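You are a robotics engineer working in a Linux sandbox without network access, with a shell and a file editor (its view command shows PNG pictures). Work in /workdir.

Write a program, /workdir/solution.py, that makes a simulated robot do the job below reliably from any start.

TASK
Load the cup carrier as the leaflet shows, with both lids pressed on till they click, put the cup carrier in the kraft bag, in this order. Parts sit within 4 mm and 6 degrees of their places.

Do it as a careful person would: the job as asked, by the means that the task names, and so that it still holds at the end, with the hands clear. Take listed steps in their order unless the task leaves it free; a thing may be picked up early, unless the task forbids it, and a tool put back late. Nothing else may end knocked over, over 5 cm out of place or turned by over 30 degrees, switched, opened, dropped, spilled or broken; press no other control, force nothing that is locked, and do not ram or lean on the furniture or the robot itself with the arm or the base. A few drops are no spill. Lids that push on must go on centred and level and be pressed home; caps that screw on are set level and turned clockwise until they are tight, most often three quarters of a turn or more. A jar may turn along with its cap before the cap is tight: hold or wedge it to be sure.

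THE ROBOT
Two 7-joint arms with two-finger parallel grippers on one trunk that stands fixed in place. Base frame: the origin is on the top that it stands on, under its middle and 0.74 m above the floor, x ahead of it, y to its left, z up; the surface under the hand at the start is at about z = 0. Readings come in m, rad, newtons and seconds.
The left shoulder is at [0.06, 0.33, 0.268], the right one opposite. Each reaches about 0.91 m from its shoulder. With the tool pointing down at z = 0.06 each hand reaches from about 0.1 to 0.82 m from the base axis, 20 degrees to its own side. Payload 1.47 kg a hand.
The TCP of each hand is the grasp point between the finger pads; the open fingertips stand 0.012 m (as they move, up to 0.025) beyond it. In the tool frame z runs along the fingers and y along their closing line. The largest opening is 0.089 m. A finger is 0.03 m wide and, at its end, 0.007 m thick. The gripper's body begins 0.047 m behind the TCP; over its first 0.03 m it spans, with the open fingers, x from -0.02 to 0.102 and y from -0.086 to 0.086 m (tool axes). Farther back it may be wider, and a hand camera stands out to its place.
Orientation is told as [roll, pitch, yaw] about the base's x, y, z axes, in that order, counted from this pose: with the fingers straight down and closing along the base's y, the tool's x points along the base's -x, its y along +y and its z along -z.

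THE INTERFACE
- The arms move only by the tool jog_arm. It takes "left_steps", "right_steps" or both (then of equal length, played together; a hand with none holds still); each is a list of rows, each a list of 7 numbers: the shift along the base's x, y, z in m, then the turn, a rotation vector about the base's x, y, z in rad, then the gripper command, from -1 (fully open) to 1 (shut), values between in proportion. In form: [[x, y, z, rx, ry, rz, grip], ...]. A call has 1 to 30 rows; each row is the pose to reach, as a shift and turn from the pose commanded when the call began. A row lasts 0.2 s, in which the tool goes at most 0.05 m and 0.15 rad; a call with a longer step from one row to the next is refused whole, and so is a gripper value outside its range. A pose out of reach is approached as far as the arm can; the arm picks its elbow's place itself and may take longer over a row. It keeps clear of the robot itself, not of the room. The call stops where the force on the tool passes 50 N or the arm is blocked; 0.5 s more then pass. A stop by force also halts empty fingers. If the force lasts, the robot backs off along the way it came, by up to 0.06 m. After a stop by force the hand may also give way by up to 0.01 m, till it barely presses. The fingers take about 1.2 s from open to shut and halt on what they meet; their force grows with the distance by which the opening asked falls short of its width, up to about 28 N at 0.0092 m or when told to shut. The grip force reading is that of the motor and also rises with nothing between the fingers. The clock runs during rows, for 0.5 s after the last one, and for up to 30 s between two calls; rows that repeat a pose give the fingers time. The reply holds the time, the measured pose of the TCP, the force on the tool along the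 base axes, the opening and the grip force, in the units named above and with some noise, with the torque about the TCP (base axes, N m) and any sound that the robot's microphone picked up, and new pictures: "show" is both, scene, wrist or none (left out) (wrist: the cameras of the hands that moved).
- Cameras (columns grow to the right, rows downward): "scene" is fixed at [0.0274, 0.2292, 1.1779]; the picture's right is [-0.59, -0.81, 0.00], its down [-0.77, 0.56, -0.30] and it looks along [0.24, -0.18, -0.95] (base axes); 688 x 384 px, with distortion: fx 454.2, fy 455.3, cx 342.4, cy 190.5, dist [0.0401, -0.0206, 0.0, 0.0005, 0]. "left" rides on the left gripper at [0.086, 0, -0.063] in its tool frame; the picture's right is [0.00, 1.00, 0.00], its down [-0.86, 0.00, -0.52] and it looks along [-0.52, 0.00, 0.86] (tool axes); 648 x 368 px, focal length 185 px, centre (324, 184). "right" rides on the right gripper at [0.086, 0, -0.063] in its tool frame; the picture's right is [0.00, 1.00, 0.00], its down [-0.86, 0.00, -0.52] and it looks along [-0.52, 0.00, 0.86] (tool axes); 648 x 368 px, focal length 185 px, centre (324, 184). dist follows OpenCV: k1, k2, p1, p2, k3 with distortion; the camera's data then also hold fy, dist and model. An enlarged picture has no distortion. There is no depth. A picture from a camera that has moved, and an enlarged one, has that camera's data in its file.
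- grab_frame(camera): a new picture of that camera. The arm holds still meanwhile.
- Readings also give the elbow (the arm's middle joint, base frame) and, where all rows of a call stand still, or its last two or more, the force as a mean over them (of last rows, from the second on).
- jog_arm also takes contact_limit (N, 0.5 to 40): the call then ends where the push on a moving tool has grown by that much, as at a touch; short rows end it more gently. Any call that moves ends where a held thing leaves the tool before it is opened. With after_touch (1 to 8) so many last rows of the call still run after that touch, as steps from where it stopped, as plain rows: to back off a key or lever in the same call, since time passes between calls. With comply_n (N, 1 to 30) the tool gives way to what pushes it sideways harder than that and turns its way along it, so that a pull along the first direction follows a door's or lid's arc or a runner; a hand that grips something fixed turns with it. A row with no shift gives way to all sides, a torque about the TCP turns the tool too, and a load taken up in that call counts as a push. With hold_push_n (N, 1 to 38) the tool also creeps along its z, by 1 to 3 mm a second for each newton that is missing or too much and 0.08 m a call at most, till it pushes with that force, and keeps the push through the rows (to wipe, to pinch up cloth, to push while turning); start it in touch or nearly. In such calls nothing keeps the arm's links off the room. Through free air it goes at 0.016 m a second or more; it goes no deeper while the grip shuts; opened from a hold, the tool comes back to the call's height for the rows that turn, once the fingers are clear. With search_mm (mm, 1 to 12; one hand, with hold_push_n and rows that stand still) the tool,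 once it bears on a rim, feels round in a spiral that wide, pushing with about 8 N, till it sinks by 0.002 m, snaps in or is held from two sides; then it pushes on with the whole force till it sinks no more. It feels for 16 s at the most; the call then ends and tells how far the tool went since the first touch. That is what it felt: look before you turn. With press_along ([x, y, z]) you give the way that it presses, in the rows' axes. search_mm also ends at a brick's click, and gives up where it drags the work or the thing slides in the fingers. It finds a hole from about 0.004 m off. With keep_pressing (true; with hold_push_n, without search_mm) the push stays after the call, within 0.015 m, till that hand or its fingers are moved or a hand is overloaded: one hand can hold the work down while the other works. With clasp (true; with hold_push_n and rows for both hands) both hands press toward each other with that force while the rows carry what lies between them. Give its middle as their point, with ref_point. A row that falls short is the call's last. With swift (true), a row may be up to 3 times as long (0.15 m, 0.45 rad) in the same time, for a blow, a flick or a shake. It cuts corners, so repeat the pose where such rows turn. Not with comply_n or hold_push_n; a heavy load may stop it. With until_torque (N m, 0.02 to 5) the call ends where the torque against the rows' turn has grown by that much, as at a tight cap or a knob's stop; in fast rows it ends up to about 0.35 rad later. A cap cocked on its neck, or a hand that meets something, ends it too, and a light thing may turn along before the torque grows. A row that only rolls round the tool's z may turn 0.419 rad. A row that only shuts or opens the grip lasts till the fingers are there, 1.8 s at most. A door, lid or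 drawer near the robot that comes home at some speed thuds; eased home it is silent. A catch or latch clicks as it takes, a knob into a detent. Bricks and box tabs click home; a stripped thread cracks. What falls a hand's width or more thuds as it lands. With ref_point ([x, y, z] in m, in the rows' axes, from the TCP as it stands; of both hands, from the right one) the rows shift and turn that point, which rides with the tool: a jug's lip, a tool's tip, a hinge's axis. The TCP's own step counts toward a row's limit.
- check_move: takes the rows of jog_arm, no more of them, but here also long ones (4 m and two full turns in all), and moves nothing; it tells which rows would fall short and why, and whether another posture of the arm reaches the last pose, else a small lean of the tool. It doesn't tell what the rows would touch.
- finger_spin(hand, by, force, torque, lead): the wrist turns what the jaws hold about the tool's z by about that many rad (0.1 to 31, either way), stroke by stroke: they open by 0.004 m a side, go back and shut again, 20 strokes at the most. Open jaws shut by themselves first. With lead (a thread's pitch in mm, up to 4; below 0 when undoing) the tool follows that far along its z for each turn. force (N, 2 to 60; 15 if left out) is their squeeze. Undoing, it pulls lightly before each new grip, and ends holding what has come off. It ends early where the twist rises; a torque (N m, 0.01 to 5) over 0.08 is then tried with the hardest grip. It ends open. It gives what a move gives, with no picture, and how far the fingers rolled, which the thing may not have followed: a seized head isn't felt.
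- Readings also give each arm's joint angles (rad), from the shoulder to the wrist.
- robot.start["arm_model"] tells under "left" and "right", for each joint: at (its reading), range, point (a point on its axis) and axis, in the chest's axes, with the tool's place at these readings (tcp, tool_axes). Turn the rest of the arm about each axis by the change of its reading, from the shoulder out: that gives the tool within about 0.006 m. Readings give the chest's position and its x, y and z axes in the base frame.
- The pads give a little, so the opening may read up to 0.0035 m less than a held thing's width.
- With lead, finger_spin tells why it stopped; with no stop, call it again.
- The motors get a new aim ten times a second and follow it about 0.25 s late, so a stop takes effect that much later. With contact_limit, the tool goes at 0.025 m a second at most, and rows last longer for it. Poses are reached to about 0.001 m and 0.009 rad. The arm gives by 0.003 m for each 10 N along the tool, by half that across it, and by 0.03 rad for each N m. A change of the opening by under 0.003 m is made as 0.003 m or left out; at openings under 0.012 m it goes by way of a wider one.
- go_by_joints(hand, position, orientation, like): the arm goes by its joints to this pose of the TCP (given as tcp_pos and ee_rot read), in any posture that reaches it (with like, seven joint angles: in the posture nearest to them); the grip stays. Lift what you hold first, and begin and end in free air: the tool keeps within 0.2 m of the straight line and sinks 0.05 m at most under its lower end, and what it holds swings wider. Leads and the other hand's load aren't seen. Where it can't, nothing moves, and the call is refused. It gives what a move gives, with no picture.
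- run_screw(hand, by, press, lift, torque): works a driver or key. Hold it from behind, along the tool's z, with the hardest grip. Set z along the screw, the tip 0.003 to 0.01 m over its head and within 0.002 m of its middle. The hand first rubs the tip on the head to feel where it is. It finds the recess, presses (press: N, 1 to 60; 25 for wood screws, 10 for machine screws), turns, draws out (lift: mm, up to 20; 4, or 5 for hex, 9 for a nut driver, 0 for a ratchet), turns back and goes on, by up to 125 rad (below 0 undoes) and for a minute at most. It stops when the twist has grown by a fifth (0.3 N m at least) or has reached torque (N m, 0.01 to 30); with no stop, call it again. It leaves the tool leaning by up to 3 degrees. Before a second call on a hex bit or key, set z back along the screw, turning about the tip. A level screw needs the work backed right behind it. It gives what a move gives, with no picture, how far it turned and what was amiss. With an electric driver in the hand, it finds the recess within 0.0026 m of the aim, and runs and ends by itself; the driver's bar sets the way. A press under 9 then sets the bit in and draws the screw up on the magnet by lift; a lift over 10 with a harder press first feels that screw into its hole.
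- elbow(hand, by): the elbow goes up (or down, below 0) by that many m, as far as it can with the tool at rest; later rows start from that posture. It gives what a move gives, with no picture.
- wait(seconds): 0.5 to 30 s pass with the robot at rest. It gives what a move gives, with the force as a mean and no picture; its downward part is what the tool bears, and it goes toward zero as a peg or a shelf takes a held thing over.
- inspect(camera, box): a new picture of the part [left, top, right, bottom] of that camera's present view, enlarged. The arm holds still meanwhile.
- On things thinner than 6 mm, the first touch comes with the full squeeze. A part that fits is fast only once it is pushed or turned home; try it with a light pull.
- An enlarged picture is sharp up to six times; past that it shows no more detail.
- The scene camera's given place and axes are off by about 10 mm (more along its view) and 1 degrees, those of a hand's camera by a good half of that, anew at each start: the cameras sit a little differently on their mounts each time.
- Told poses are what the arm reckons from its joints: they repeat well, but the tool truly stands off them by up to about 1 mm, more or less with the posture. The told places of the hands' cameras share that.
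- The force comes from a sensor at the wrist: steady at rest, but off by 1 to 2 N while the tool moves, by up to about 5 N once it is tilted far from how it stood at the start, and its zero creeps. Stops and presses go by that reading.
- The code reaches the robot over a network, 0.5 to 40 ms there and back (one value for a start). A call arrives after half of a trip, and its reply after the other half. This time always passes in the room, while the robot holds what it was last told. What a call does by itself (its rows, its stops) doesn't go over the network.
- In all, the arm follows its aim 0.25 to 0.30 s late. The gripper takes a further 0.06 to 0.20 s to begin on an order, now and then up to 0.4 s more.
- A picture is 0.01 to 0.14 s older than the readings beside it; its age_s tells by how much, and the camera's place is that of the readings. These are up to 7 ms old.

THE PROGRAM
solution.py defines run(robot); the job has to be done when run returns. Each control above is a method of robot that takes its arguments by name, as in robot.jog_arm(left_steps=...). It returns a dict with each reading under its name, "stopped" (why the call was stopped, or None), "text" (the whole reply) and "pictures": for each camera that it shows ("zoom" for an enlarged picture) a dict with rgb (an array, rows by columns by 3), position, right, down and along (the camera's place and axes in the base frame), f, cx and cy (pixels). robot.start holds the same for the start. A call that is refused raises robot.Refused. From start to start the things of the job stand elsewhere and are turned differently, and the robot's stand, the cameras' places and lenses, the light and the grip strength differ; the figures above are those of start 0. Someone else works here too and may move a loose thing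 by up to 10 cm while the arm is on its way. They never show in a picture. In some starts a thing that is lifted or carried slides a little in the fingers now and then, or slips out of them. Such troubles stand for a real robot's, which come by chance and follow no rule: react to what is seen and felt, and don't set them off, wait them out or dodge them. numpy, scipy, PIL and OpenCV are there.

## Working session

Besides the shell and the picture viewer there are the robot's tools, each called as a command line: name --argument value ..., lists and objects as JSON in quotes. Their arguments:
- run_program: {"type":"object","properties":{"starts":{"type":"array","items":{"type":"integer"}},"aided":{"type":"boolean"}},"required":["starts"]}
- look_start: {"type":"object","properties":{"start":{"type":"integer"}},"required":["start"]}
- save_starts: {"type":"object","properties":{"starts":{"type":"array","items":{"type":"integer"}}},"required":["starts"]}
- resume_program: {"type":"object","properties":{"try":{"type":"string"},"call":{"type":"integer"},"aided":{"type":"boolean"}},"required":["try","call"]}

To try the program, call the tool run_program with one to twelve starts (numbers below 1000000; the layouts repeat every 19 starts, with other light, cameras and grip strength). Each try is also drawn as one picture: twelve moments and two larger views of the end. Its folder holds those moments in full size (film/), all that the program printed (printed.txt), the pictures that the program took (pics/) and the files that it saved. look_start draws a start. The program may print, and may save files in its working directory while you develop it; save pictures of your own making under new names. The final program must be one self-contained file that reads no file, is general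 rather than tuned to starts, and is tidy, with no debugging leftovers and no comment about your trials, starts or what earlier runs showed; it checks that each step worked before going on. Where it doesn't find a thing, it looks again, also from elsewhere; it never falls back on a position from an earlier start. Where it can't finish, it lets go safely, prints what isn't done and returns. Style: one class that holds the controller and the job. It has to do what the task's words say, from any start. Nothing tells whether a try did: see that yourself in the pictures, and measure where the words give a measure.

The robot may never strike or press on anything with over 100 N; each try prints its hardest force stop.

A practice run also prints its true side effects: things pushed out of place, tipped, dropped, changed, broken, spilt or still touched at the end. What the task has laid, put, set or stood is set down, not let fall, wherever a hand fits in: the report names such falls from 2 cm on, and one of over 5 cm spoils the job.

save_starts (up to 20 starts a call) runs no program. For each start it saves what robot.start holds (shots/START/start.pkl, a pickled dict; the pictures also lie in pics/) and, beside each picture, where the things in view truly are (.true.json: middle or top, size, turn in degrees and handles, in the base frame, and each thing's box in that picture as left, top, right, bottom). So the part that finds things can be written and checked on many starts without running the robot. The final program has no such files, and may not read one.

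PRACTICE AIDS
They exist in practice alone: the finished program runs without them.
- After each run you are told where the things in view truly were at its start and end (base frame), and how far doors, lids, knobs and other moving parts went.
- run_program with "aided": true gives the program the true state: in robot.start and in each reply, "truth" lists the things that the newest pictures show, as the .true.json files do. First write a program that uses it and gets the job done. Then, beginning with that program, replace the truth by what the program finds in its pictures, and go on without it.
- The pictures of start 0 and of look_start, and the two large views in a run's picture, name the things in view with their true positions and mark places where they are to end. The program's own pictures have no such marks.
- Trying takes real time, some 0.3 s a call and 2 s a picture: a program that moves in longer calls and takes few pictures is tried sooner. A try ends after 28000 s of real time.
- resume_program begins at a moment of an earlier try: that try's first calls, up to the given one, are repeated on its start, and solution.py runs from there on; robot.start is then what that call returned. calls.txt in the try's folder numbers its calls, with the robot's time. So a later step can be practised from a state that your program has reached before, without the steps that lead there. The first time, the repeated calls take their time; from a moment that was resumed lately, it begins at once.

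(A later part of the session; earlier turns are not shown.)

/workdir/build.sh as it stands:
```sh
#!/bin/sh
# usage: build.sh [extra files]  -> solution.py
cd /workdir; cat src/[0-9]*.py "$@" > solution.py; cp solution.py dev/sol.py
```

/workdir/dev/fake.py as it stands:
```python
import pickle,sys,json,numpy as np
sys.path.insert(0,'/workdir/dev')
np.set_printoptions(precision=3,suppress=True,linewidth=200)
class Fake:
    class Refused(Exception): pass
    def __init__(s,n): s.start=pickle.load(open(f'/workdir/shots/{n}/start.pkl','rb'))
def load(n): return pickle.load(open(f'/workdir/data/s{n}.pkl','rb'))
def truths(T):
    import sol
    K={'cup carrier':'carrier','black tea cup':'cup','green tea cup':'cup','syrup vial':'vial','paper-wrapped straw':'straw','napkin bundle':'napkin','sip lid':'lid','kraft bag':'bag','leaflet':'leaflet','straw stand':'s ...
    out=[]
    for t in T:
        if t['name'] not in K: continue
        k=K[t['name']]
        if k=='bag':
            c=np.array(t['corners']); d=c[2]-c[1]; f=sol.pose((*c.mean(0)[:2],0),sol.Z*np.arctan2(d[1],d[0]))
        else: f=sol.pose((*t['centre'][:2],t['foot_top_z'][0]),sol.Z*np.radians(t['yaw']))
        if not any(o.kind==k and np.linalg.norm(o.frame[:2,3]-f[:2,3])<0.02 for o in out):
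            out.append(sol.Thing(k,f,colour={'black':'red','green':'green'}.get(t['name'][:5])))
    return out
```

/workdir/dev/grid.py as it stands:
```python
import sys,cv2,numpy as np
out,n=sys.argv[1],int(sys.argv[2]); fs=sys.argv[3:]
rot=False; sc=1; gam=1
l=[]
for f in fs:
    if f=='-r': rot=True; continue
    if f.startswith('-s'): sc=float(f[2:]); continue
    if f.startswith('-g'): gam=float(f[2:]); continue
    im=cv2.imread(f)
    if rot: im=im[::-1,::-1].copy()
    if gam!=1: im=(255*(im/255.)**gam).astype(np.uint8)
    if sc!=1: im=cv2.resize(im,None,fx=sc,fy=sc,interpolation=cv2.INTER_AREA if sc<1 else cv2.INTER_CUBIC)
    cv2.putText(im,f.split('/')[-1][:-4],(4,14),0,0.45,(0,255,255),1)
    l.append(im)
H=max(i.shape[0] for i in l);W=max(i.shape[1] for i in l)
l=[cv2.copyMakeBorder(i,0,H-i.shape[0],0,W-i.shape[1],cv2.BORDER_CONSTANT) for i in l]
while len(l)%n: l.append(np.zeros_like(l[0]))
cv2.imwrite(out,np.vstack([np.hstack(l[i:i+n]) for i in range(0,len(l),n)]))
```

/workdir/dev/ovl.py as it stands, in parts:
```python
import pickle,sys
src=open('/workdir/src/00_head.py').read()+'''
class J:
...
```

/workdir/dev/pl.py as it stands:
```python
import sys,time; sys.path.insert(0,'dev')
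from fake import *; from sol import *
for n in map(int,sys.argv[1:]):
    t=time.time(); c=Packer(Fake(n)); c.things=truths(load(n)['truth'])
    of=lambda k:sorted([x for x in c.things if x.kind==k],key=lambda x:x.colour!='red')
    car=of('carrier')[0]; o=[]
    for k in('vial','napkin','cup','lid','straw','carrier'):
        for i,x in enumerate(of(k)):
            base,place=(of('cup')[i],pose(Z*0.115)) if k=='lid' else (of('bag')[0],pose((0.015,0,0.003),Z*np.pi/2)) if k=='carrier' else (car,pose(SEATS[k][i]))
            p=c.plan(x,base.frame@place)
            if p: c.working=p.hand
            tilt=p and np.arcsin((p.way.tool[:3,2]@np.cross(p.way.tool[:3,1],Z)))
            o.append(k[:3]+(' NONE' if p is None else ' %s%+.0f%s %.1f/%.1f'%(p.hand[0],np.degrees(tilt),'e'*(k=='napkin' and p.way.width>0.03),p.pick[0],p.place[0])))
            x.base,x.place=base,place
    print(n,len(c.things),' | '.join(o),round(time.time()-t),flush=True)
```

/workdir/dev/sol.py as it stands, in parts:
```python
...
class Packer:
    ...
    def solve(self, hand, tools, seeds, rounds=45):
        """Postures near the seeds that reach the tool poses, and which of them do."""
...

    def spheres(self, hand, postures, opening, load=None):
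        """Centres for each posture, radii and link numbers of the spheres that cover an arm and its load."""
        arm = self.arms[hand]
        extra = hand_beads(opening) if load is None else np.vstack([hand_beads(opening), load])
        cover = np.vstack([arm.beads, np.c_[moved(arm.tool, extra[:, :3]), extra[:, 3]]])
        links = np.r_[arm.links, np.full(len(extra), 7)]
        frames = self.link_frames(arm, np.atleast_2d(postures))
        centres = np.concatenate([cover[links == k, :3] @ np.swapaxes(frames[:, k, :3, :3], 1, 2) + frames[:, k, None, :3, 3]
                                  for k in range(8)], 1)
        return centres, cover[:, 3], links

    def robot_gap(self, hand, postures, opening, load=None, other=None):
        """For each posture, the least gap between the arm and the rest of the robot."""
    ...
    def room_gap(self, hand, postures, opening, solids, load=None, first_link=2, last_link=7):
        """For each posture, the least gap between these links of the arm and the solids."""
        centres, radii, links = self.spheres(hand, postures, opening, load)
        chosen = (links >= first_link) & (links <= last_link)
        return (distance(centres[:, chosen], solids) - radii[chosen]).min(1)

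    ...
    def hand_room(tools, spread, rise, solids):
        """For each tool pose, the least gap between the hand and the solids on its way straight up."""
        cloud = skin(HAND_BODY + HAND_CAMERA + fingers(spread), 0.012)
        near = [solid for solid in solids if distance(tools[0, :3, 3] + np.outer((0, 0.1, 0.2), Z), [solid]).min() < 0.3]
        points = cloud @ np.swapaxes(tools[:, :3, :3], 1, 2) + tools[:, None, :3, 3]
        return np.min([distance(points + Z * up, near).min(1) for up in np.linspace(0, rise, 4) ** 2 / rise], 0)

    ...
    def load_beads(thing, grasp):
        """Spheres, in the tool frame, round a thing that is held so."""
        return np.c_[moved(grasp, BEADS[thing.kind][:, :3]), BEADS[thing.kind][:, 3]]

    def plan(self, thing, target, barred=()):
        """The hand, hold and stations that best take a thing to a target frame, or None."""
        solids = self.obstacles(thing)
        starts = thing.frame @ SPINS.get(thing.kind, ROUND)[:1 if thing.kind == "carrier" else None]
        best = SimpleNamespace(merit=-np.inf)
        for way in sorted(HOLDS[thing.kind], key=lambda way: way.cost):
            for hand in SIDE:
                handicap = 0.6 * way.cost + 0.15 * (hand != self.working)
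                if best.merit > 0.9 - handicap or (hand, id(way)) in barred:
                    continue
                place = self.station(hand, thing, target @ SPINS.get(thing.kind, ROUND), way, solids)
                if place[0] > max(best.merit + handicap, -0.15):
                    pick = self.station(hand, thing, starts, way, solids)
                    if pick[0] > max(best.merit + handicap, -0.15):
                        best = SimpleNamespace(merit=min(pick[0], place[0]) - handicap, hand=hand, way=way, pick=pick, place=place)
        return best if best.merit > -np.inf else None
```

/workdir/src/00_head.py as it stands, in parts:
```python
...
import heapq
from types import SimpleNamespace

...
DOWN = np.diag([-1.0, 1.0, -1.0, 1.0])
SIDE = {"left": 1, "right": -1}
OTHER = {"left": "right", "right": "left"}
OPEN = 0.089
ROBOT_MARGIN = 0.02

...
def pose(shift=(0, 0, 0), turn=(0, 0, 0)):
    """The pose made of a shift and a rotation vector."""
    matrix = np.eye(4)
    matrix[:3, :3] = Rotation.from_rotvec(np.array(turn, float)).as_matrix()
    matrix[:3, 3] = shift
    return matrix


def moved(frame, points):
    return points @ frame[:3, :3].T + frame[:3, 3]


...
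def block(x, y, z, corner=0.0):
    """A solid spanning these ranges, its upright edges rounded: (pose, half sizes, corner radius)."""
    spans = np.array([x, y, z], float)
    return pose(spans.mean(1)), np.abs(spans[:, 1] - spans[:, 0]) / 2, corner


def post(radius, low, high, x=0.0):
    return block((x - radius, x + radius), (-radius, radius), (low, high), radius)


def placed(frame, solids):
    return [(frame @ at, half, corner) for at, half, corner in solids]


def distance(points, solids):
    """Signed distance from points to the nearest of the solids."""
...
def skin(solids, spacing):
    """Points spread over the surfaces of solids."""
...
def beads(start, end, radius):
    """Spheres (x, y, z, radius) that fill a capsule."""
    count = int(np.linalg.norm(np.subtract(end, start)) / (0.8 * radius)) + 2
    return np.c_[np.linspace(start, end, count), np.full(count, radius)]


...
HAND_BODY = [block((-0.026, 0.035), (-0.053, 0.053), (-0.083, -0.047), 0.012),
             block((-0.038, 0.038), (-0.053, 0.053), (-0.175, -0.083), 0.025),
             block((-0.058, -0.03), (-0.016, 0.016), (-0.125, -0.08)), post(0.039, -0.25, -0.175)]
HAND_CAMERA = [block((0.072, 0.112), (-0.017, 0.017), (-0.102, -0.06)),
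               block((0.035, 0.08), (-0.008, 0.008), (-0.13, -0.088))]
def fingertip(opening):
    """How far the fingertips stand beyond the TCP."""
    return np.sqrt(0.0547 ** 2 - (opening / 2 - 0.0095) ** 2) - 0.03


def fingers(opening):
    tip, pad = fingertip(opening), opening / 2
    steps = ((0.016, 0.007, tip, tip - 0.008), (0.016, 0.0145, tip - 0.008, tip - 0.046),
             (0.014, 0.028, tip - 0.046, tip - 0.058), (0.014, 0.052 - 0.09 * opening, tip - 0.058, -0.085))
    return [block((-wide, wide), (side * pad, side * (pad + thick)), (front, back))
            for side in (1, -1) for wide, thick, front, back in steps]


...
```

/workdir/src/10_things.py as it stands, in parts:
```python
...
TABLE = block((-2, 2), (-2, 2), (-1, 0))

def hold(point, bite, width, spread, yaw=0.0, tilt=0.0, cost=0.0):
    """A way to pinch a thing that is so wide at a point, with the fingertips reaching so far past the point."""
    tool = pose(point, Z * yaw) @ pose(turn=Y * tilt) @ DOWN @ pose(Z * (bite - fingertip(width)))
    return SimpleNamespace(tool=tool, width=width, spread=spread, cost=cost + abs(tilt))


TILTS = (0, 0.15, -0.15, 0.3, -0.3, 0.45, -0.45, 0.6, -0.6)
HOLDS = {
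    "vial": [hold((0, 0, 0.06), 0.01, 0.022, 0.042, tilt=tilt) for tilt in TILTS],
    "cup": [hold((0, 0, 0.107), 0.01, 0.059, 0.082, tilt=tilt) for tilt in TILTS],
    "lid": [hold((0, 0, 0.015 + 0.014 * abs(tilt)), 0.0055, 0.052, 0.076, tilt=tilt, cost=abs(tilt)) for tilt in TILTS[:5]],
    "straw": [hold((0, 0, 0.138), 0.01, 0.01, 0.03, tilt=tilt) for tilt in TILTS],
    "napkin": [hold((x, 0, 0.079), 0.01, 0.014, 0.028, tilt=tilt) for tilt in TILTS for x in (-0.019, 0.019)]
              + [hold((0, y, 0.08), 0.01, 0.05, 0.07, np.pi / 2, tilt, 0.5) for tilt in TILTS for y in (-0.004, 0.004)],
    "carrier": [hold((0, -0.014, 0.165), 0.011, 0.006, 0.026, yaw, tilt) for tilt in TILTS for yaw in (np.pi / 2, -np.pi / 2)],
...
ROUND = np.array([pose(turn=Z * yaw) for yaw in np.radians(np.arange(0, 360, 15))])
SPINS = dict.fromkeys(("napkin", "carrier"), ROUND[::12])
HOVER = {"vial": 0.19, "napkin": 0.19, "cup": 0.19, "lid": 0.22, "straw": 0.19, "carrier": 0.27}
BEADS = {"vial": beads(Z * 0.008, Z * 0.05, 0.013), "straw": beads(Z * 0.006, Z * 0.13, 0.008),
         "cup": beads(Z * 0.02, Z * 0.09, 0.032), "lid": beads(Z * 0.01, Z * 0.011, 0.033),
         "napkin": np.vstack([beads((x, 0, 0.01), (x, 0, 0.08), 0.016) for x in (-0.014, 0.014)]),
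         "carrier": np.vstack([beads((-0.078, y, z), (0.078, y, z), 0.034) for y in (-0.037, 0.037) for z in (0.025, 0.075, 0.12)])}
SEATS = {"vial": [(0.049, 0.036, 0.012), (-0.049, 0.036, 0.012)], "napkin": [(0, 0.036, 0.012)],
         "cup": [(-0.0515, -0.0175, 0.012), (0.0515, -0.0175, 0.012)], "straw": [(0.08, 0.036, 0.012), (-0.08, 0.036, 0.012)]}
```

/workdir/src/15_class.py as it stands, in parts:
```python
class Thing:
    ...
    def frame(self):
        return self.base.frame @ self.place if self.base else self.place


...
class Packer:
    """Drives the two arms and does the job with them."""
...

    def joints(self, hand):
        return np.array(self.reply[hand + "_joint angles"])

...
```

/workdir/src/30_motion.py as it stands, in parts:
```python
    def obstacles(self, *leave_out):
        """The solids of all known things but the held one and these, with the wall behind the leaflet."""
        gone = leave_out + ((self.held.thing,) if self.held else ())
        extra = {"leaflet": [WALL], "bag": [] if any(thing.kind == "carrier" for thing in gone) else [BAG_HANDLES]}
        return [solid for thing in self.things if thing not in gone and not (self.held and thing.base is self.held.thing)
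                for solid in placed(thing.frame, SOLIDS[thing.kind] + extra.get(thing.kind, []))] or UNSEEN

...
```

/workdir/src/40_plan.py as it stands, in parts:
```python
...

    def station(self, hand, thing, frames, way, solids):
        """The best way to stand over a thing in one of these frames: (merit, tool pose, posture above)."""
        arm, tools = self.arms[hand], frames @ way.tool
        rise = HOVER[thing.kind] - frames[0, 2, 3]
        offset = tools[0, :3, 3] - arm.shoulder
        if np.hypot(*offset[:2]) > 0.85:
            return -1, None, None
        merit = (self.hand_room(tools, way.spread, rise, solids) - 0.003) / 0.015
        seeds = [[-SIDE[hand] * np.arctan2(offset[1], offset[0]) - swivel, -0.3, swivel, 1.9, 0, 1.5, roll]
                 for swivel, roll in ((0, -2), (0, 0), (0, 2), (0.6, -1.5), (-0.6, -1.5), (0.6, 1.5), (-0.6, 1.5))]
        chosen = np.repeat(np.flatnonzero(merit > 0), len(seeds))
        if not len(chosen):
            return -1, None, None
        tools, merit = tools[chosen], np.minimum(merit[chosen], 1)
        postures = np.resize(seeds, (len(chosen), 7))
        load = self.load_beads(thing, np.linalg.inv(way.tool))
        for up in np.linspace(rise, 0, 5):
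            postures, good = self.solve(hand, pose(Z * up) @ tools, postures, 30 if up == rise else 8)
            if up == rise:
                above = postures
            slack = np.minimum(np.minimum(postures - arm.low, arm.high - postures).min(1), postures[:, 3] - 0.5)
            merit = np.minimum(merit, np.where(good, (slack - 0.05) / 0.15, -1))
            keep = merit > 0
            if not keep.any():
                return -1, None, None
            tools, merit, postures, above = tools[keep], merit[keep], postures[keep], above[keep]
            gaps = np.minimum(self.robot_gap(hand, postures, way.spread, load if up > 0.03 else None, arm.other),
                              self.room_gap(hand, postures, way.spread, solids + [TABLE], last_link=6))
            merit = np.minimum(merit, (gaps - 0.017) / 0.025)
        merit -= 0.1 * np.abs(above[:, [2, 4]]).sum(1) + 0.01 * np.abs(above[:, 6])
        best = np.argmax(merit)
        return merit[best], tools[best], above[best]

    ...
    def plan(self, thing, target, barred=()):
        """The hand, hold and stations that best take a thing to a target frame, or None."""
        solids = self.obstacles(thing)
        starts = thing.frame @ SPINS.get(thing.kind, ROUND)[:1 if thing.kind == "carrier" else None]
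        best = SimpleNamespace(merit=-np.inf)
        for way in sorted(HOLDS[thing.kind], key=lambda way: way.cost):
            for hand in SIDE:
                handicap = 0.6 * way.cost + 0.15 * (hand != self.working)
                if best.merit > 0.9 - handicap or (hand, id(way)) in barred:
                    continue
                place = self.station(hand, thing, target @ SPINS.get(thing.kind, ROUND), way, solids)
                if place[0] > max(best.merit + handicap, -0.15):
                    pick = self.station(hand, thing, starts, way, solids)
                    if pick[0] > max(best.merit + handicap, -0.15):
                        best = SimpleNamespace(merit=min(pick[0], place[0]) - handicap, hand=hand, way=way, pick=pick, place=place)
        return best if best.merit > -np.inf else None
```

```bash
cd /workdir && python3 - <<'E'
s=open('src/10_things.py').read()
s=s.replace('''[hold((x, 0, 0.079), 0.01, 0.014, 0.028, tilt=tilt) for tilt in TILTS for x in (-0.019, 0.019)]
              + [hold((0, y, 0.08), 0.01, 0.05, 0.07, np.pi / 2, tilt, 0.5) for tilt in TILTS for y in (-0.004, 0.004)],''','''[hold((x, 0, 0.084 + 0.008 * abs(tilt)), 0.007, 0.014, 0.032, tilt=tilt) for tilt in TILTS for x in (-0.029, 0.029)]
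              + [hold((0, y, 0.083), 0.008, 0.05, 0.07, np.pi / 2, tilt) for tilt in TILTS for y in (-0.006, 0.006)],''')
s=s.replace('''np.vstack([beads((-0.078, y, z), (0.078, y, z), 0.034) for y in (-0.037, 0.037) for z in (0.025, 0.075, 0.12)])''','''np.vstack([beads((-0.075, y, z), (0.075, y, z), 0.027) for y in (-0.034, 0.034) for z in (0.025, 0.075, 0.125)])''')
open('src/10_things.py','w').write(s)
s=open('src/40_plan.py').read()
s=s.replace("def station(self, hand, thing, frames, way, solids):","def station(self, hand, thing, frames, way, opening, solids):")
s=s.replace("(tools, way.spread,","(tools, opening,").replace("postures, way.spread,","postures, opening,")
s=s.replace("ROUND), way, solids)","ROUND), way, way.width + RELEASE, solids)").replace("starts, way, solids)","starts, way, way.spread, solids)")
s=s.replace("np.linalg.inv(way.tool))\n","np.linalg.inv(way.tool)) - [0, 0, 0, 0.025]\n").replace("load if up > 0.03 else None","load")
open('src/40_plan.py','w').write(s)
s=open('src/00_head.py').read()
s=s.replace("ROBOT_MARGIN =","RELEASE = 0.011\nROBOT_MARGIN =")
open('src/00_head.py','w').write(s)
s=open('dev/pl.py').read()
s=s.replace("            if p: c.working","""            if not p or min(p.pick[0],p.place[0])<0.15:
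                sol=c.obstacles(x)
                for h in SIDE:
                    print('    ',k,x.frame[:2,3],h,' '.join('%.1f/%.1f'%(c.station(h,x,x.frame@SPINS.get(k,ROUND)[:1 if k=='carrier' else None],w,w.spread,sol)[0],c.station(h,x,base.frame@place@SPINS.get(k,ROUND),w,w.width+RELEASE,sol)[0]) for w in HOLDS[k]).replace('-1.0','-').replace('0.','.'))
            if p: c.working""")
open('dev/pl.py','w').write(s)
E
./build.sh; export OMP_NUM_THREADS=1 OPENBLAS_NUM_THREADS=1; (python3 dev/pl.py 0 1 2 3 4 5 6 7 8 9 > /tmp/a.txt &  python3 dev/pl.py 10 11 12 13 14 15 16 17 18 > /tmp/b.txt; wait); cat /tmp/a.txt /tmp/b.txt | sed -e 's/1\.0/1/g; s/ 0\./ ./g; s/\/0\./\/./g'
```

```text
0 13 via l+9 1/.5 | via l+17 .2/.3 | nap r+9 1/.2 | cup r+0 1/.8 | cup r+0 1/.8 | lid r+0 1/.6 | lid r+0 .7/.6 | str r-17 1/.9 | str r-17 1/.9 | car r+0 .4/1 25
1 13 via r+0 .2/.2 | via r+9 1/.5 | nap r+9 1/.2 | cup r+9 1/1 | cup r+0 .9/.8 | lid l-9 1/.6 | lid l+0 1/.6 | str l-17 1/.5 | str l+0 1/.7 | car r+0 .4/1 25
     lid [0.236 .059] left -/.6 -/.6 -/.6 -/.6 -.0/.6
     lid [0.236 .059] right -/.6 -/.6 -/.6 -/.6 .0/.6
2 13 via l-9 1/.4 | via l+0 1/.2 | nap l+9 .5/.2 | cup l+9 1/1 | cup l+9 1/1 | lid l+17 -0.0/.6 | lid r+17 .2/.6 | str l+0 .9/.7 | str l+0 .7/.7 | car l+0 .4/1 32
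     vial [0.129 .588] left 1/- 1/- 1/- 1/- 1/- .9/-.0 1/.1 .9/.1 1/.1
     vial [0.129 .588] right -/- -/- -/.1 -/.3 -/.3 -/.2 -/.2 -/.1 -/.1
     napkin [0.249 .464] left .3/- .8/- .9/- .2/- -/.2 .6/- .9/- -/.1 -/.2 -/- .1/- -/.1 -/.2 -/- -/- -/.2 -/.2 -/- -/- -/- -/- -/- -/- -/- -/- .1/- .1/- -/- -/- .6/- .6/- -/- .3/- .9/- .9/- .3/-
     napkin [0.249 .464] right -/- -/- -/- -/- -/.2 -/- -/- -/- -/- -/- -/- -/- -/- -/- -/- -/- -/- -/- -/- -/- -/- -/- -/- -/- -/- -/- -/- -/- -/- -/- -/- -/- -/- -/- -/- -/-
     lid [0.177 .356] left -/.6 -/.6 -/.6 -/.6 -/.6
     lid [0.177 .356] right -/.6 -/.6 -/.6 -/.6 -/.6
3 13 via l+9 1/.5 | via l+26 1/.1 | nap NONE | cup l+0 1/.6 | cup l+9 1/1 | lid NONE | lid l+0 1/.6 | str l+0 1/.7 | str l+17 1/.9 | car l+0 .4/1 38
     cup [ .064 -0.073] left .6/- .4/- .6/- .4/- .6/- .4/- .4/- .4/- .4/-
     cup [ .064 -0.073] right .6/- .4/- .5/- -.0/- .1/- .1/- -.0/- .0/- -/-
     lid [ .292 -0.006] left 1/- 1/- 1/- 1/- 1/-
     lid [ .292 -0.006] right 1/- 1/- 1/- 1/- 1/-
4 13 via l+9 1/.4 | via l+9 1/.5 | nap l-26e .2/.2 | cup NONE | cup l+9 1/.8 | lid NONE | lid r+0 .7/.6 | str r-17 .9/.8 | str r+0 .8/.7 | car r+0 .4/1 32
     napkin [0.19  .202] left .2/- .4/- .0/- .2/- -/.2 -/- .6/- -/.2 -/.2 -/- .1/- -/.1 -/.2 -/- -/- -/.2 -/.2 -/- -/- -/- -/- -/- -/.1 -/- -/- .1/.2 .1/.2 -/-.0 -/- .5/.1 .5/.1 -/- .3/- .8/.1 .9/.1 .3/-
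     napkin [0.19  .202] right .3/- .8/- .8/- .2/- -/.2 .6/- .8/- -/.1 -/.2 -/- .1/- -/.1 -/.2 -/- -/- -/.2 -/.2 -/- -/- -/- -/- -/- -/.1 -/- -/- .1/.2 .1/.2 -/.0 -/- .5/.1 .5/.2 -/- .3/- .9/.1 .8/.1 .3/-
5 13 via l+9 1/.5 | via l-9 1/.4 | nap l+17e .1/.2 | cup l+9 1/1 | cup l+17 .9/1 | lid l+0 1/.6 | lid l+0 1/.6 | str l+0 1/.7 | str l+0 1/.7 | car r+0 .4/1 27
     vial [0.328 .443] left 1/- 1/- 1/- 1/- 1/- .9/- 1/- .9/- 1/-.1
     vial [0.328 .443] right -/- -/- -/- -/- -/- -/- -/- -/- -/-.0
     napkin [0.205 .335] left -/- -/- -/- .2/- -/.2 -/- -/- -/.2 -/.2 -/- -/- -/.2 -/.1 -/- -/- -/.2 -/.2 -/- -/- -/- -/- -/- -/- -/- -/- -/- -/- -/- -/- -.0/- -/- -/- .1/- .4/- .3/- .1/-
     napkin [0.205 .335] right -/- -/- -/- -/- -/.2 -/- -/- -/.1 -/.2 -/- -/- -/.1 -/.1 -/- -/- -/.2 -/.2 -/- -/- -/- -/- -/- -/- -/- -/- -/- -/- -/- -/- -/- -/- -/- -/- -/- -/- -/-
6 13 via r+9 .5/.4 | via l+34 1/-0.1 | nap NONE | cup l+0 1/.8 | cup l-9 1/.9 | lid r+9 1/.6 | lid l+0 1/.6 | str l+0 1/.7 | str l+0 1/.6 | car r+0 .4/1 27
     napkin [0.26  .437] left .4/- .8/- .9/- .2/- -/.2 .5/- 1/- -/.1 -/.1 -/- .1/- -/.1 -/.1 -/- -/- -/.2 -/.2 -/- -/- -/- -/- -/- -/.1 -/- -/- .1/.2 .1/- -/.0 -/- .5/.2 .5/- -/- .3/- .8/- .8/- .3/-
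     napkin [0.26  .437] right -/- -/- -/- -/- -/.2 -/- -/- -/.2 -/.2 -/- -/- -/.1 -/.2 -/- -/- -/.2 -/.2 -/- -/- -/- -/- -/- -/.1 -/- -/- -/.2 -/- -/-.0 -/- -/-.2 -/- -/- .3/- .5/- .5/- .3/-
7 13 via l+0 .9/.2 | via l+9 .8/.5 | nap l-17e .1/.2 | cup l+9 1/1 | cup l+9 1/1 | lid r+9 .7/.6 | lid l+17 .9/.6 | str l+0 1/.5 | str l+0 1/.7 | car l-9 .3/.7 26
     napkin [0.15  .197] left -.0/- -.0/- -/- .2/- -/.1 -/- .2/- -/.2 -/.1 -/- .1/- -/.2 -/.2 -/- -/- -/.2 -/.2 -/- -/- -/- -/- -/- -/.1 -/- -/- .1/.2 .1/.2 -/-.0 -/- .5/.1 .5/.1 -/- .3/- .8/.1 .9/.1 .3/-
     napkin [0.15  .197] right .2/- .8/- .3/- .2/- -/.2 -/- .7/- -/.1 -/.2 -/- .1/- -/.1 -/.1 -/- -/- -/.2 -/.2 -/- -/- -/- -/- -/- -/.2 -/- -/- .1/- -/.2 -/.0 -/- .5/- -/.2 -/- .3/- .9/- .0/.2 -.1/-
8 13 via l+9 1/.4 | via l-9 1/.5 | nap l+17e .1/.2 | cup l+17 1/1 | cup l+0 1/.8 | lid l+0 1/.6 | lid l+0 1/.6 | str r+0 1/.7 | str r+0 1/.7 | car r+0 .4/1 24
     napkin [0.192 .228] left .2/- .1/- -/- .2/- -/.2 -/- .4/- -/.2 -/.2 -/- .1/- -/.1 -/.2 -/- -/- -/.2 -/.2 -/- -/- -/- -/- -/- -/.1 -/- -/- .1/.2 .1/.2 -/-.0 -/- .5/.1 .6/.1 -/- .3/- .9/.1 .8/.1 .3/-
     napkin [0.192 .228] right .3/- .5/- .1/- .2/- -/.2 -/- .0/- -/.2 -/.2 -/- .1/- -/.1 -/.2 -/- -/- -/.2 -/.2 -/- -/- -/- -/- -/- -/.1 -/- -/- .1/.2 .1/.2 -/.0 -/- .6/.1 .5/.2 -/- .3/- .9/.1 .7/.1 .3/-
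9 13 via l+9 1/.5 | via l-9 1/.4 | nap l+17e .1/.2 | cup l+9 1/1 | cup l+0 1/.8 | lid l+0 1/.6 | lid r+17 .5/.6 | str r+0 1/.7 | str r+0 1/.7 | car r+0 .4/1 23
     napkin [0.168 .238] left -/- -/- -/- .2/- -/.2 -/- -/- -/.2 -/.2 -/- .1/- -/.2 -/.1 -/- -/- -/.2 -/.2 -/- -/- -/- -/- -/- -/.1 -/- -/- .1/.2 .1/.2 -/-.0 -/- .6/.1 .6/.1 -/- .3/- .9/.1 .9/.1 .4/-
     napkin [0.168 .238] right -/- -/- -/- -.0/- -/.2 -/- -/- -/.1 -/.2 -/- -/- -/.1 -/.2 -/- -/- -/- -/.2 -/- -/- -/- -/- -/- -/.1 -/- -/- -/.2 .1/.2 -/-.0 -/- -/.1 .6/.2 -/- -/- .1/.1 .9/.1 .3/-
10 13 via l+26 .3/.2 | via l+0 .5/.2 | nap l+17e .1/.2 | cup l+0 1/.7 | cup l+9 1/1 | lid l+0 1/.6 | lid l+0 1/.6 | str l+0 1/.7 | str r+17 1/.9 | car r+0 .4/1 24
     napkin [0.231 .458] left .3/- .7/- .5/- .2/- -/.2 .3/- 1/- -.1/.0 -/.2 -/- .1/- -/- -/.2 -/- -/- -/- -/.2 -/- -/- -/- -/- -/- -/.1 -/- -/- .1/.2 .1/.2 -/-.0 -/- .5/.1 .5/.1 -/- .3/- .8/.1 .9/.1 .3/-
     napkin [0.231 .458] right -/- -/- -/- -/- -/.2 -/- -/- -/.1 -/.2 -/- -/- -/.1 -/.2 -/- -/- -/.1 -/.1 -/- -/- -/- -/- -/- -/.1 -/- -/- -/.2 -/.2 -/.0 -/- -/.1 -/.2 -/- -/- -/.1 -/.1 -/-
11 13 via l+9 1/.5 | via l+9 1/.4 | nap l+17e .1/.2 | cup l+9 1/.8 | cup l+9 1/1 | lid l+0 1/.6 | lid l+0 1/.6 | str l+0 1/.7 | str l+0 1/.7 | car r+0 .4/1 25
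12 13 via l-9 1/.5 | via r+0 1/.2 | nap r-17 1/.2 | cup r+0 1/.8 | cup r+9 .9/1 | lid l+0 .5/.6 | lid l+17 .9/.6 | str l+0 1/.7 | str l-17 1/.6 | car r+0 .4/1 24
     vial [0.12  .574] left .9/- 1/- 1/- 1/- 1/- .9/- 1/- .9/- 1/-
     vial [0.12  .574] right -/- -/- -/- -/- -/- -/- -/- -/- -/-
     napkin [0.17  .399] left -/- -/- -/- -/- -/- -/- -/- -/- -/- -/- -/- -/- -/- -/- -/- -/- -/- -/- -/- -/- -/- -/- -/- -/- -/- -/- -/- -/- -/- .1/- -.0/- -/- .1/- .4/- .4/- .1/-
     napkin [0.17  .399] right -/- -/- -/- -/- -/- -/- -/- -/- -/- -/- -/- -/- -/- -/- -/- -/- -/- -/- -/- -/- -/- -/- -/- -/- -/- -/- -/- -/- -/- -/- -/- -/- -/- -/- -/- -/-
13 13 via NONE | via l+17 1/.3 | nap NONE | cup l+9 1/1 | cup l+9 1/1 | lid r+0 .6/.6 | lid l+0 1/.6 | str l+0 1/.7 | str l+0 .9/.7 | car l-9 .3/.7 26
     napkin [0.221 .244] left .2/- .4/- .1/- .2/- -/.2 -/- .8/- -/.2 -/.1 -/- .1/- -/.2 -/.1 -/- -/- -/.2 -/.2 -/- -/- -/- -/- -/- -/.1 -/- -/- .1/.2 .1/.2 -/-.0 -/- .5/.1 .5/.1 -/- .3/- .8/.1 .8/.1 .3/-
     napkin [0.221 .244] right .3/- .6/- .3/- .2/- -/.2 .3/- -/- -/.1 -/.2 -/- .1/- -/.1 -/.2 -/- -/- -/.2 -/.2 -/- -/- -/- -/- -/- -/.1 -/- -/- .1/.2 .1/.2 -/.0 -/- .5/.1 .5/.2 -/- .3/- .8/.1 .8/.1 .3/-
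14 13 via l+9 1/.5 | via l-9 .5/.5 | nap l+17e .1/.2 | cup l-9 1/.9 | cup l+0 1/.4 | lid l+0 1/.6 | lid r-9 .9/.6 | str r-9 1/.7 | str r+0 1/.7 | car r+0 .4/1 28
     napkin [0.298 .385] left .6/- .8/- .9/- .2/- -/.2 .8/- .9/- -/.1 -/.2 .1/- .1/- -/.1 -/.1 -/- -/- -/.2 -/.2 -/- -/- -/- -/- -/- -/.1 -/- -/- .1/.2 .1/.2 -/-.0 -/- .5/.1 .6/- -/- .3/- .9/.0 .9/- .3/-
     napkin [0.298 .385] right -/- -/- -/- -/- -/.2 -/- -/- -/.2 -/.2 -/- -/- -/.1 -/.2 -/- -/- -/.2 -/.2 -/- -/- -/- -/- -/- -/.1 -/- -/- -/.2 -/.2 -/.0 -/- .6/.1 .6/- -/- .4/- .9/.1 .9/- .3/-
     lid [0.131 .434] left -/.6 -/.6 -/.6 -/.6 -/.6
     lid [0.131 .434] right -/.6 -/.6 -/.6 -/.6 -/.6
15 13 via l+9 .9/.5 | via l+9 1/.4 | nap l+17e .1/.2 | cup l+0 .8/.8 | cup l+9 1/1 | lid l+0 1/.6 | lid NONE | str l+0 1/.7 | str l+0 1/.7 | car l+9 .3/.7 28
16 13 via l+9 1/.5 | via l+0 1/.2 | nap l+17e .2/.2 | cup l+0 1/.8 | cup l+9 1/.3 | lid l+17 .5/.6 | lid l+0 .9/.6 | str l+0 1/.7 | str l+17 1/.9 | car l+0 .4/1 22
     cup [ .269 -0.034] left 1/- 1/- 1/- 1/- 1/- 1/- 1/-.0 1/- 1/.0
     cup [ .269 -0.034] right 1/- 1/- 1/- 1/- 1/- 1/- 1/.0 .9/.0 1/.1
17 13 via l+9 1/.4 | via l+9 .6/.4 | nap l+9 .6/.2 | cup l+26 1/-0.0 | cup l+26 1/.9 | lid l+17 .4/.2 | lid l+9 1/.6 | str l+0 1/.7 | str r+0 1/.6 | car r+9 .4/1 32
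18 13 via l+17 .6/.3 | via l-9 1/.5 | nap l+9 .4/.2 | cup l-9 1/.9 | cup l+0 1/.8 | lid l+0 1/.6 | lid r+0 .6/.6 | str r+0 1/.7 | str r+0 1/.7 | car r+0 .4/1 20
```

```bash
cd /workdir && python3 - <<'E'
s=open('src/10_things.py').read()
a=s.index("def hold("); b=s.index("ROUND =")
s=s[:a]+'''def holds(point, depth, width, spread, yaws=(0,), cost=1.0):
    """Upright and leaning ways to pinch a thing at a point, the fingers ending so far below it."""
    ways = []
    for yaw in yaws:
        for tilt in (0, 0.15, -0.15, 0.3, -0.3, 0.45, -0.45, 0.6, -0.6):
            aside = np.clip(0.02 * tilt, -0.008, 0.008)
            bite = (depth - (0.016 - abs(aside)) * np.sin(abs(tilt))) / np.cos(tilt)
            tool = pose(point, Z * yaw) @ pose(turn=Y * tilt) @ DOWN @ pose((aside, 0, bite - fingertip(width)))
            ways.append(SimpleNamespace(tool=tool, width=width, spread=spread, cost=cost * abs(tilt)))
    return sorted(ways, key=lambda way: way.cost)


HOLDS = {
    "vial": holds((0, 0, 0.061), 0.009, 0.022, 0.042, cost=0.5),
    "napkin": holds((0, 0, 0.083), 0.007, 0.05, 0.064, [np.pi / 2], 0.3),
    "cup": holds((0, 0, 0.107), 0.011, 0.059, 0.082),
    "lid": holds((0, 0, 0.015), 0.0052, 0.052, 0.074, cost=1.3),
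    "straw": holds((0, 0, 0.139), 0.009, 0.01, 0.028, cost=0.7),
    "carrier": holds((0, -0.014, 0.165), 0.011, 0.006, 0.022, [np.pi / 2, -np.pi / 2]),
}
'''+s[b:]
open('src/10_things.py','w').write(s)
E
cat > src/40_plan.py <<'E'

    # ------------------------------------------------------------------------------ planning

    @staticmethod
    def hand_room(tools, opening, rise, solids):
        """For each tool pose, the least gap between the hand and the solids on its way straight up."""
        cloud = skin(HAND_BODY + HAND_CAMERA + fingers(opening), 0.012)
        near = [solid for solid in solids if distance(tools[0, :3, 3] + np.outer((0, 0.1, 0.2), Z), [solid]).min() < 0.25]
        points = cloud @ np.swapaxes(tools[:, :3, :3], 1, 2) + tools[:, None, :3, 3]
        return np.min([distance(points + Z * up, near).min(1) for up in np.linspace(0, rise, 4) ** 2 / rise], 0)

    def station(self, hand, thing, frames, way, opening, solids):
        """The best tool pose for holding a thing in one of these frames and the posture above it, or None.

        Its margin runs from 0, where something only just clears, to 1, where all has ample room.
        """
        arm, tools = self.arms[hand], frames @ way.tool
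        rise = HOVER[thing.kind] - frames[0, 2, 3]
        offset = tools[0, :3, 3] - arm.shoulder
        if np.hypot(*offset[:2]) > 0.72 + 0.25 * np.hypot(*way.tool[:2, 2]):
            return None
        margin = np.minimum((self.hand_room(tools, opening, rise, solids) - 0.003) / 0.012, 1)
        seeds = [[-SIDE[hand] * np.arctan2(offset[1], offset[0]) - swivel, -0.3, swivel, 1.9, 0, 1.5, roll]
                 for swivel, roll in ((0, -1.6), (0, 1.6), (0.6, -1.5), (-0.6, -1.5), (0.6, 1.5), (-0.6, 1.5))]
        tools, margin = np.repeat(tools, len(seeds), 0), np.repeat(margin, len(seeds))
        postures = above = np.resize(seeds, (len(tools), 7))
        load = self.load_beads(thing, np.linalg.inv(way.tool)) - [0, 0, 0, 0.025]
        for up in np.linspace(rise, 0, 5):
            keep = margin > 0
            if not keep.any():
                return None
            tools, margin, above = tools[keep], margin[keep], above[keep]
            postures, good = self.solve(hand, pose(Z * up) @ tools, postures[keep], 25 if up == rise else 6)
            if up == rise:
                above = postures
            slack = np.minimum(np.minimum(postures - arm.low, arm.high - postures).min(1), postures[:, 3] - 0.5)
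            gaps = np.minimum(self.robot_gap(hand, postures, opening, load, arm.other),
                              self.room_gap(hand, postures, opening, solids + [TABLE], last_link=6))
            margin = np.min([margin, np.where(good, (slack - 0.05) / 0.15, -1), (gaps - 0.017) / 0.025], 0)
        merit = np.sqrt(np.maximum(margin, 0)) - 0.1 * np.abs(above[:, [2, 4]]).sum(1) - 0.01 * np.abs(above[:, 6])
        best = np.argmax(merit - (margin <= 0))
        return SimpleNamespace(margin=margin[best], merit=merit[best], tool=tools[best], above=above[best]) if margin[best] > 0 else None

    @staticmethod
    def load_beads(thing, grasp):
        """Spheres, in the tool frame, round a thing that is held so."""
        return np.c_[moved(grasp, BEADS[thing.kind][:, :3]), BEADS[thing.kind][:, 3]]

    def picks(self, thing):
        """The hands, holds and stations that can take a thing up, plainest holds first."""
        solids = self.obstacles(thing)
        frames = thing.frame @ SPINS.get(thing.kind, ROUND)[:1 if thing.kind == "carrier" else None]
        for way in HOLDS[thing.kind]:
            for hand in (self.working, OTHER[self.working]):
                pick = self.station(hand, thing, frames, way, way.spread, solids)
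                if pick:
                    yield hand, way, pick

    def plan(self, thing, targets, picks):
        """The best of these picks that also brings the thing to one of the target frames, or None."""
        solids, best = self.obstacles(thing), None
        for hand, way, pick in picks:
            handicap = way.cost + 0.1 * (hand != self.working)
            if best and best.merit > 0.95 - way.cost:
                break
            for number, target in enumerate(targets):
                if not best or pick.merit - handicap > best.merit:
                    place = self.station(hand, thing, target @ SPINS.get(thing.kind, ROUND), way, way.width + RELEASE, solids)
                    merit = place and 0.75 * min(pick.merit, place.merit) + 0.25 * max(pick.merit, place.merit) - handicap
                    if place and (not best or merit > best.merit):
                        best = SimpleNamespace(merit=merit, hand=hand, way=way, pick=pick, place=place, number=number)
        return best

    def free_spots(self, carrier, hand):
        """Frames on the table where the carrier has room and this hand can load it, the roomiest first."""
        bag = self.all("bag")[0]
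        grid = np.stack(np.meshgrid(np.arange(-0.2, 0.2, 0.02), np.arange(0.15, 0.7, 0.02), [0]), -1).reshape(-1, 3)
        frames = np.array([pose(point) @ ROUND for point in moved(bag.frame, grid)]).reshape(-1, 4, 4)
        bases = [solid for arm in self.arms.values() for solid in placed(pose(arm.shoulder * [1, 1, 0]), [post(0.07, 0, 0.4)])]
        solids = self.obstacles(carrier) + bases + [block((-0.15, 0.08), (-0.05, 0.05), (0, 0.4))]
        room = np.inf
        for points, least in ((skin([block((-0.097, 0.097), (-0.057, 0.057), (0.01, 0.01))], 0.03)[::2], 0.008),
                              (np.array([(x, y, 0.2) for x in (-0.07, 0, 0.07) for y in (-0.02, 0.05)]), 0.08)):
            gaps = distance(points @ np.swapaxes(frames[:, :3, :3], 1, 2) + frames[:, None, :3, 3], solids).min(1)
            room = np.minimum(room, gaps - least)
        reach = {side: np.linalg.norm(frames[:, :2, 3] - arm.shoulder[:2], axis=1) for side, arm in self.arms.items()}
        merit = np.minimum(room, 0.03) - 0.1 * np.abs(reach[hand] - 0.38) - 0.05 * np.maximum(reach[OTHER[hand]] - 0.55, 0)
        merit[room < 0] = -np.inf
        while np.isfinite(merit.max()):
            frame = frames[np.argmax(merit)]
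            yield frame
            merit[(np.linalg.norm(frames[:, :2, 3] - frame[:2, 3], axis=1) < 0.06) & (frames[:, :3, 0] @ frame[:3, 0] > 0.8)] = -np.inf

    def plan_carrier_shift(self, part, seats, picks):
        """A spot for the carrier where a part that does not go in here would, and the plan that takes it there."""
        carrier = self.all("carrier")[0]
        here, lifts = carrier.place, list(self.picks(carrier))
        for frame in islice(self.free_spots(carrier, max(picks, key=lambda pick: pick[2].merit)[0]), 10):
            carrier.place = frame
            loading = self.plan(part, [base.frame @ place for base, place in seats], picks)
            carrier.place = here
            shift = loading and loading.place.margin > 0.1 and self.plan(carrier, [frame], lifts, turn_round=False)
            if shift:
                return frame, shift
        return None, None
E
python3 - <<'E'
s=open('/workdir/src/40_plan.py').read()
s=s.replace("def plan(self, thing, targets, picks):","def plan(self, thing, targets, picks, turn_round=True):")
s=s.replace("""        solids, best = self.obstacles(thing), None
""","""        solids, best = self.obstacles(thing), None
        spins = SPINS.get(thing.kind, ROUND)[:None if turn_round else 1]
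""").replace("target @ SPINS.get(thing.kind, ROUND), way","target @ spins, way")
open('/workdir/src/40_plan.py','w').write(s)
s=open('/workdir/src/00_head.py').read()
s=s.replace("from types","from itertools import islice\nfrom types")
open('/workdir/src/00_head.py','w').write(s)
s=open('/workdir/src/15_class.py').read()
s=s.replace("    def joints(",'''    def all(self, kind):
        return [thing for thing in self.things if thing.kind == kind]

    def joints(''')
open('/workdir/src/15_class.py','w').write(s)
E
cat > dev/pl.py <<'E'
import sys,time; sys.path.insert(0,'dev')
from fake import *; from sol import *
def show(k,p):
    tilt=np.arcsin((p.way.tool[:3,2]@np.cross(p.way.tool[:3,1],Z)))
    return k[:3]+' %s%+.0f %.1f/%.1f'%(p.hand[0],np.degrees(tilt),p.pick.margin,p.place.margin)
for n in map(int,sys.argv[1:]):
    t=time.time(); c=Packer(Fake(n)); c.things=truths(load(n)['truth'])
    of=lambda k:sorted(c.all(k),key=lambda x:x.colour!='red')
    car=of('carrier')[0]; o=[]
    for k in('vial','napkin','cup','lid','straw','carrier'):
        seats=[(u,pose(Z*0.115)) for u in of('cup')] if k=='lid' else [(of('bag')[0],pose((0.015,0,0.003),Z*np.pi/2))] if k=='carrier' else [(car,pose(s)) for s in SEATS[k]]
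        for i,x in enumerate(of(k)):
            S=seats[:1] if k=='cup' else seats
            p=c.plan(x,[b.frame@q for b,q in S],c.picks(x))
            if not p or p.place.margin<0.08:
                pk=list(c.picks(x))
                if not pk: o.append('NOPICK')
                else:
                    f,sh=c.plan_carrier_shift(x,S,pk)
                    if sh:
                        o.append('SHIFT %s %s %d'%(show('',sh),f[:2,3],np.degrees(np.arctan2(f[1,0],f[0,0])))); car.place=f; c.working=sh.hand
                        p=c.plan(x,[b.frame@q for b,q in S],c.picks(x))
                    else: o.append('NOSHIFT')
            if p: c.working=p.hand
            o.append(show(k,p) if p else k+' NONE')
            x.base,x.place=seats.pop(p.number if p else 0)
    print(n,' | '.join(o),round(time.time()-t),flush=True)
E
cat > dev/par.sh <<'E'
#!/bin/sh
export OMP_NUM_THREADS=1 OPENBLAS_NUM_THREADS=1
cd /workdir; python3 $1 0 1 2 3 4 5 6 7 8 9 > /tmp/a.txt 2>&1 &  python3 $1 10 11 12 13 14 15 16 17 18 > /tmp/b.txt 2>&1; wait; cat /tmp/a.txt /tmp/b.txt
E
chmod +x dev/par.sh; ./build.sh; dev/par.sh dev/pl.py | sed -e 's/1\.0/1/g; s/ 0\./ ./g; s/\/0\./\/./g'
```

```text
0 via l+17 1/1 | via l+26 1/.9 | nap l+34 .5/.4 | cup l+0 1/.9 | cup l+0 1/.9 | lid l+0 1/.8 | lid r+0 .8/.8 | str l+0 1/1 | str l+0 1/1 | car r+0 .6/1 12
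1 via l+17 1/1 | via r+0 1/.3 | nap r+34 .5/.4 | cup r+0 1/.9 | cup r+0 .9/.9 | lid l-9 1/.8 | lid l+0 1/.8 | str l+0 1/1 | str r+0 1/.7 | car r+0 .6/1 17
2 via l+17 1/1 | via l-9 1/.5 | nap l+34 .5/.4 | cup l+0 1/.9 | cup l+0 1/.9 | NOPICK | lid NONE | lid l+26 .5/.7 | str l+0 1/1 | str l+0 .9/1 | car l+0 .6/1 16
3 via l+17 1/1 | via l+34 1/.4 | SHIFT  l+0 1/1 [0.395 .14 ] -30 | nap l+34 .6/.4 | cup l+0 1/.9 | cup l+0 1/.9 | lid l+26 .5/.7 | lid l+0 1/.8 | str l+0 1/1 | str l+0 1/1 | car l+0 .6/1 15
4 via l+17 1/1 | via l+17 1/1 | nap r+34 .5/.4 | SHIFT  r+0 1/1 [0.238 .082] -149 | cup r+0 .6/.9 | cup r+0 1/.9 | lid r+0 .6/.8 | lid r+0 .7/.8 | str l+9 1/1 | str l+0 1/1 | car r+0 .6/1 23
5 via l+17 1/1 | via l+17 1/1 | nap l+34 .5/.4 | cup l+0 1/.9 | cup l+17 1/1 | lid l+0 1/.8 | lid l+0 1/.8 | str l+0 1/1 | str l+0 1/1 | car r+0 .6/1 12
6 via r+17 .9/1 | SHIFT  r+0 1/1 [0.315 .04 ] 135 | via l+17 1/1 | nap l-34 .4/.4 | cup l+0 1/.9 | cup l+0 1/.9 | lid r+9 1/.8 | lid l+0 1/.8 | str l+0 1/1 | str l+0 1/1 | car r+0 .6/1 17
7 via l+17 1/1 | via l+0 .3/.3 | nap l-34 .6/.4 | cup l+0 1/.9 | cup l+0 1/.9 | lid r+9 .6/.8 | lid l+17 1/.8 | str l+0 1/1 | str l+0 1/.7 | car r+0 .6/1 11
8 via l+17 1/1 | via r+17 1/1 | nap l-34 .5/.4 | cup l+17 .9/1 | cup l+0 1/.9 | lid l+0 1/.8 | lid l+0 1/.8 | str l+0 1/1 | str r+0 1/1 | car r+0 .6/1 13
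9 via l+17 1/1 | via l+17 1/1 | nap l+34 .6/.4 | cup l+0 1/.9 | cup l+0 1/.9 | lid l+0 1/.8 | lid r+26 .9/.7 | str r+0 1/1 | str r+0 1/1 | car r+0 .6/1 10
10 via l+26 .5/.9 | via l+0 .6/.3 | nap l+34 .6/.4 | cup l+0 1/.9 | cup l+0 1/.9 | lid l+0 1/.8 | lid l+0 1/.8 | str l+0 1/1 | str r+9 1/.9 | car r+0 .6/1 14
11 via l+17 1/1 | via l+0 1/.3 | nap l+34 .6/.4 | cup r+0 1/.9 | cup l+0 1/.9 | lid l+0 1/.8 | lid l+0 1/.8 | str l+0 1/1 | str l+0 1/1 | car r+0 .6/1 10
12 via l+17 1/1 | via r+0 1/.2 | SHIFT  r+0 1/1 [ .375 -0.04 ] -75 | nap r-34 .5/.4 | cup r+0 1/.9 | cup r+9 .9/1 | lid l+0 .5/.8 | lid l+17 .8/.8 | str l+0 1/1 | str l+0 1/1 | car r+0 .6/1 19
13 via l+26 1/.8 | SHIFT  l+0 1/1 [0.315 .1  ] 150 | via l+17 1/1 | nap l-34 .3/.4 | cup l+0 1/.9 | cup l+0 1/.9 | lid r+0 .6/.8 | lid l+0 1/.8 | str l+0 1/1 | str l+0 1/1 | car r+0 .6/1 18
14 via l+17 1/.9 | via l+17 1/1 | nap l+34 .5/.4 | cup l+0 1/.9 | cup l+0 1/.4 | lid l+0 1/.8 | lid r-9 .9/.8 | str l+0 1/1 | str l+0 1/1 | car r+0 .6/1 12
15 via l+17 1/1 | via l+17 1/1 | nap l-34 .6/.4 | cup l+0 .9/.9 | cup l+0 1/.9 | lid l+0 1/.8 | lid l+26 .6/.7 | str l+0 1/1 | str l+0 1/1 | car r+0 .6/1 12
16 via l+17 1/1 | via l+0 1/.3 | nap l-34 .6/.4 | cup l+0 1/.9 | cup l+9 1/.4 | lid l+26 1/.7 | lid l+0 1/.8 | str l+0 1/1 | str l+0 1/1 | car l+0 .6/1 13
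17 via l+17 1/1 | via l+17 1/1 | nap l-34 .6/.4 | SHIFT  r+17 .9/1 [ .295 -0.14 ] -165 | cup r+0 1/.9 | cup r+9 1/1 | lid r+17 .3/.8 | lid r+0 1/.8 | str r+0 1/1 | str r+0 1/1 | car r+0 .6/1 22
18 via l+26 1/.9 | via l+17 1/1 | nap l-34 .6/.4 | cup l+0 1/.9 | cup l+0 1/.9 | lid l+0 1/.8 | lid r+0 .7/.8 | str r+0 1/1 | str r+0 1/1 | car r+0 .6/1 11
```

```bash
cd /workdir && python3 dev/grid.py pics/a.png 3 -g0.8 runs/006_start5/{car0,car1,car2,cup0,lid0,lid1,stand0,stand1,vial0,bag0,bag1,bag3}.png
```

```text
(no output)
```

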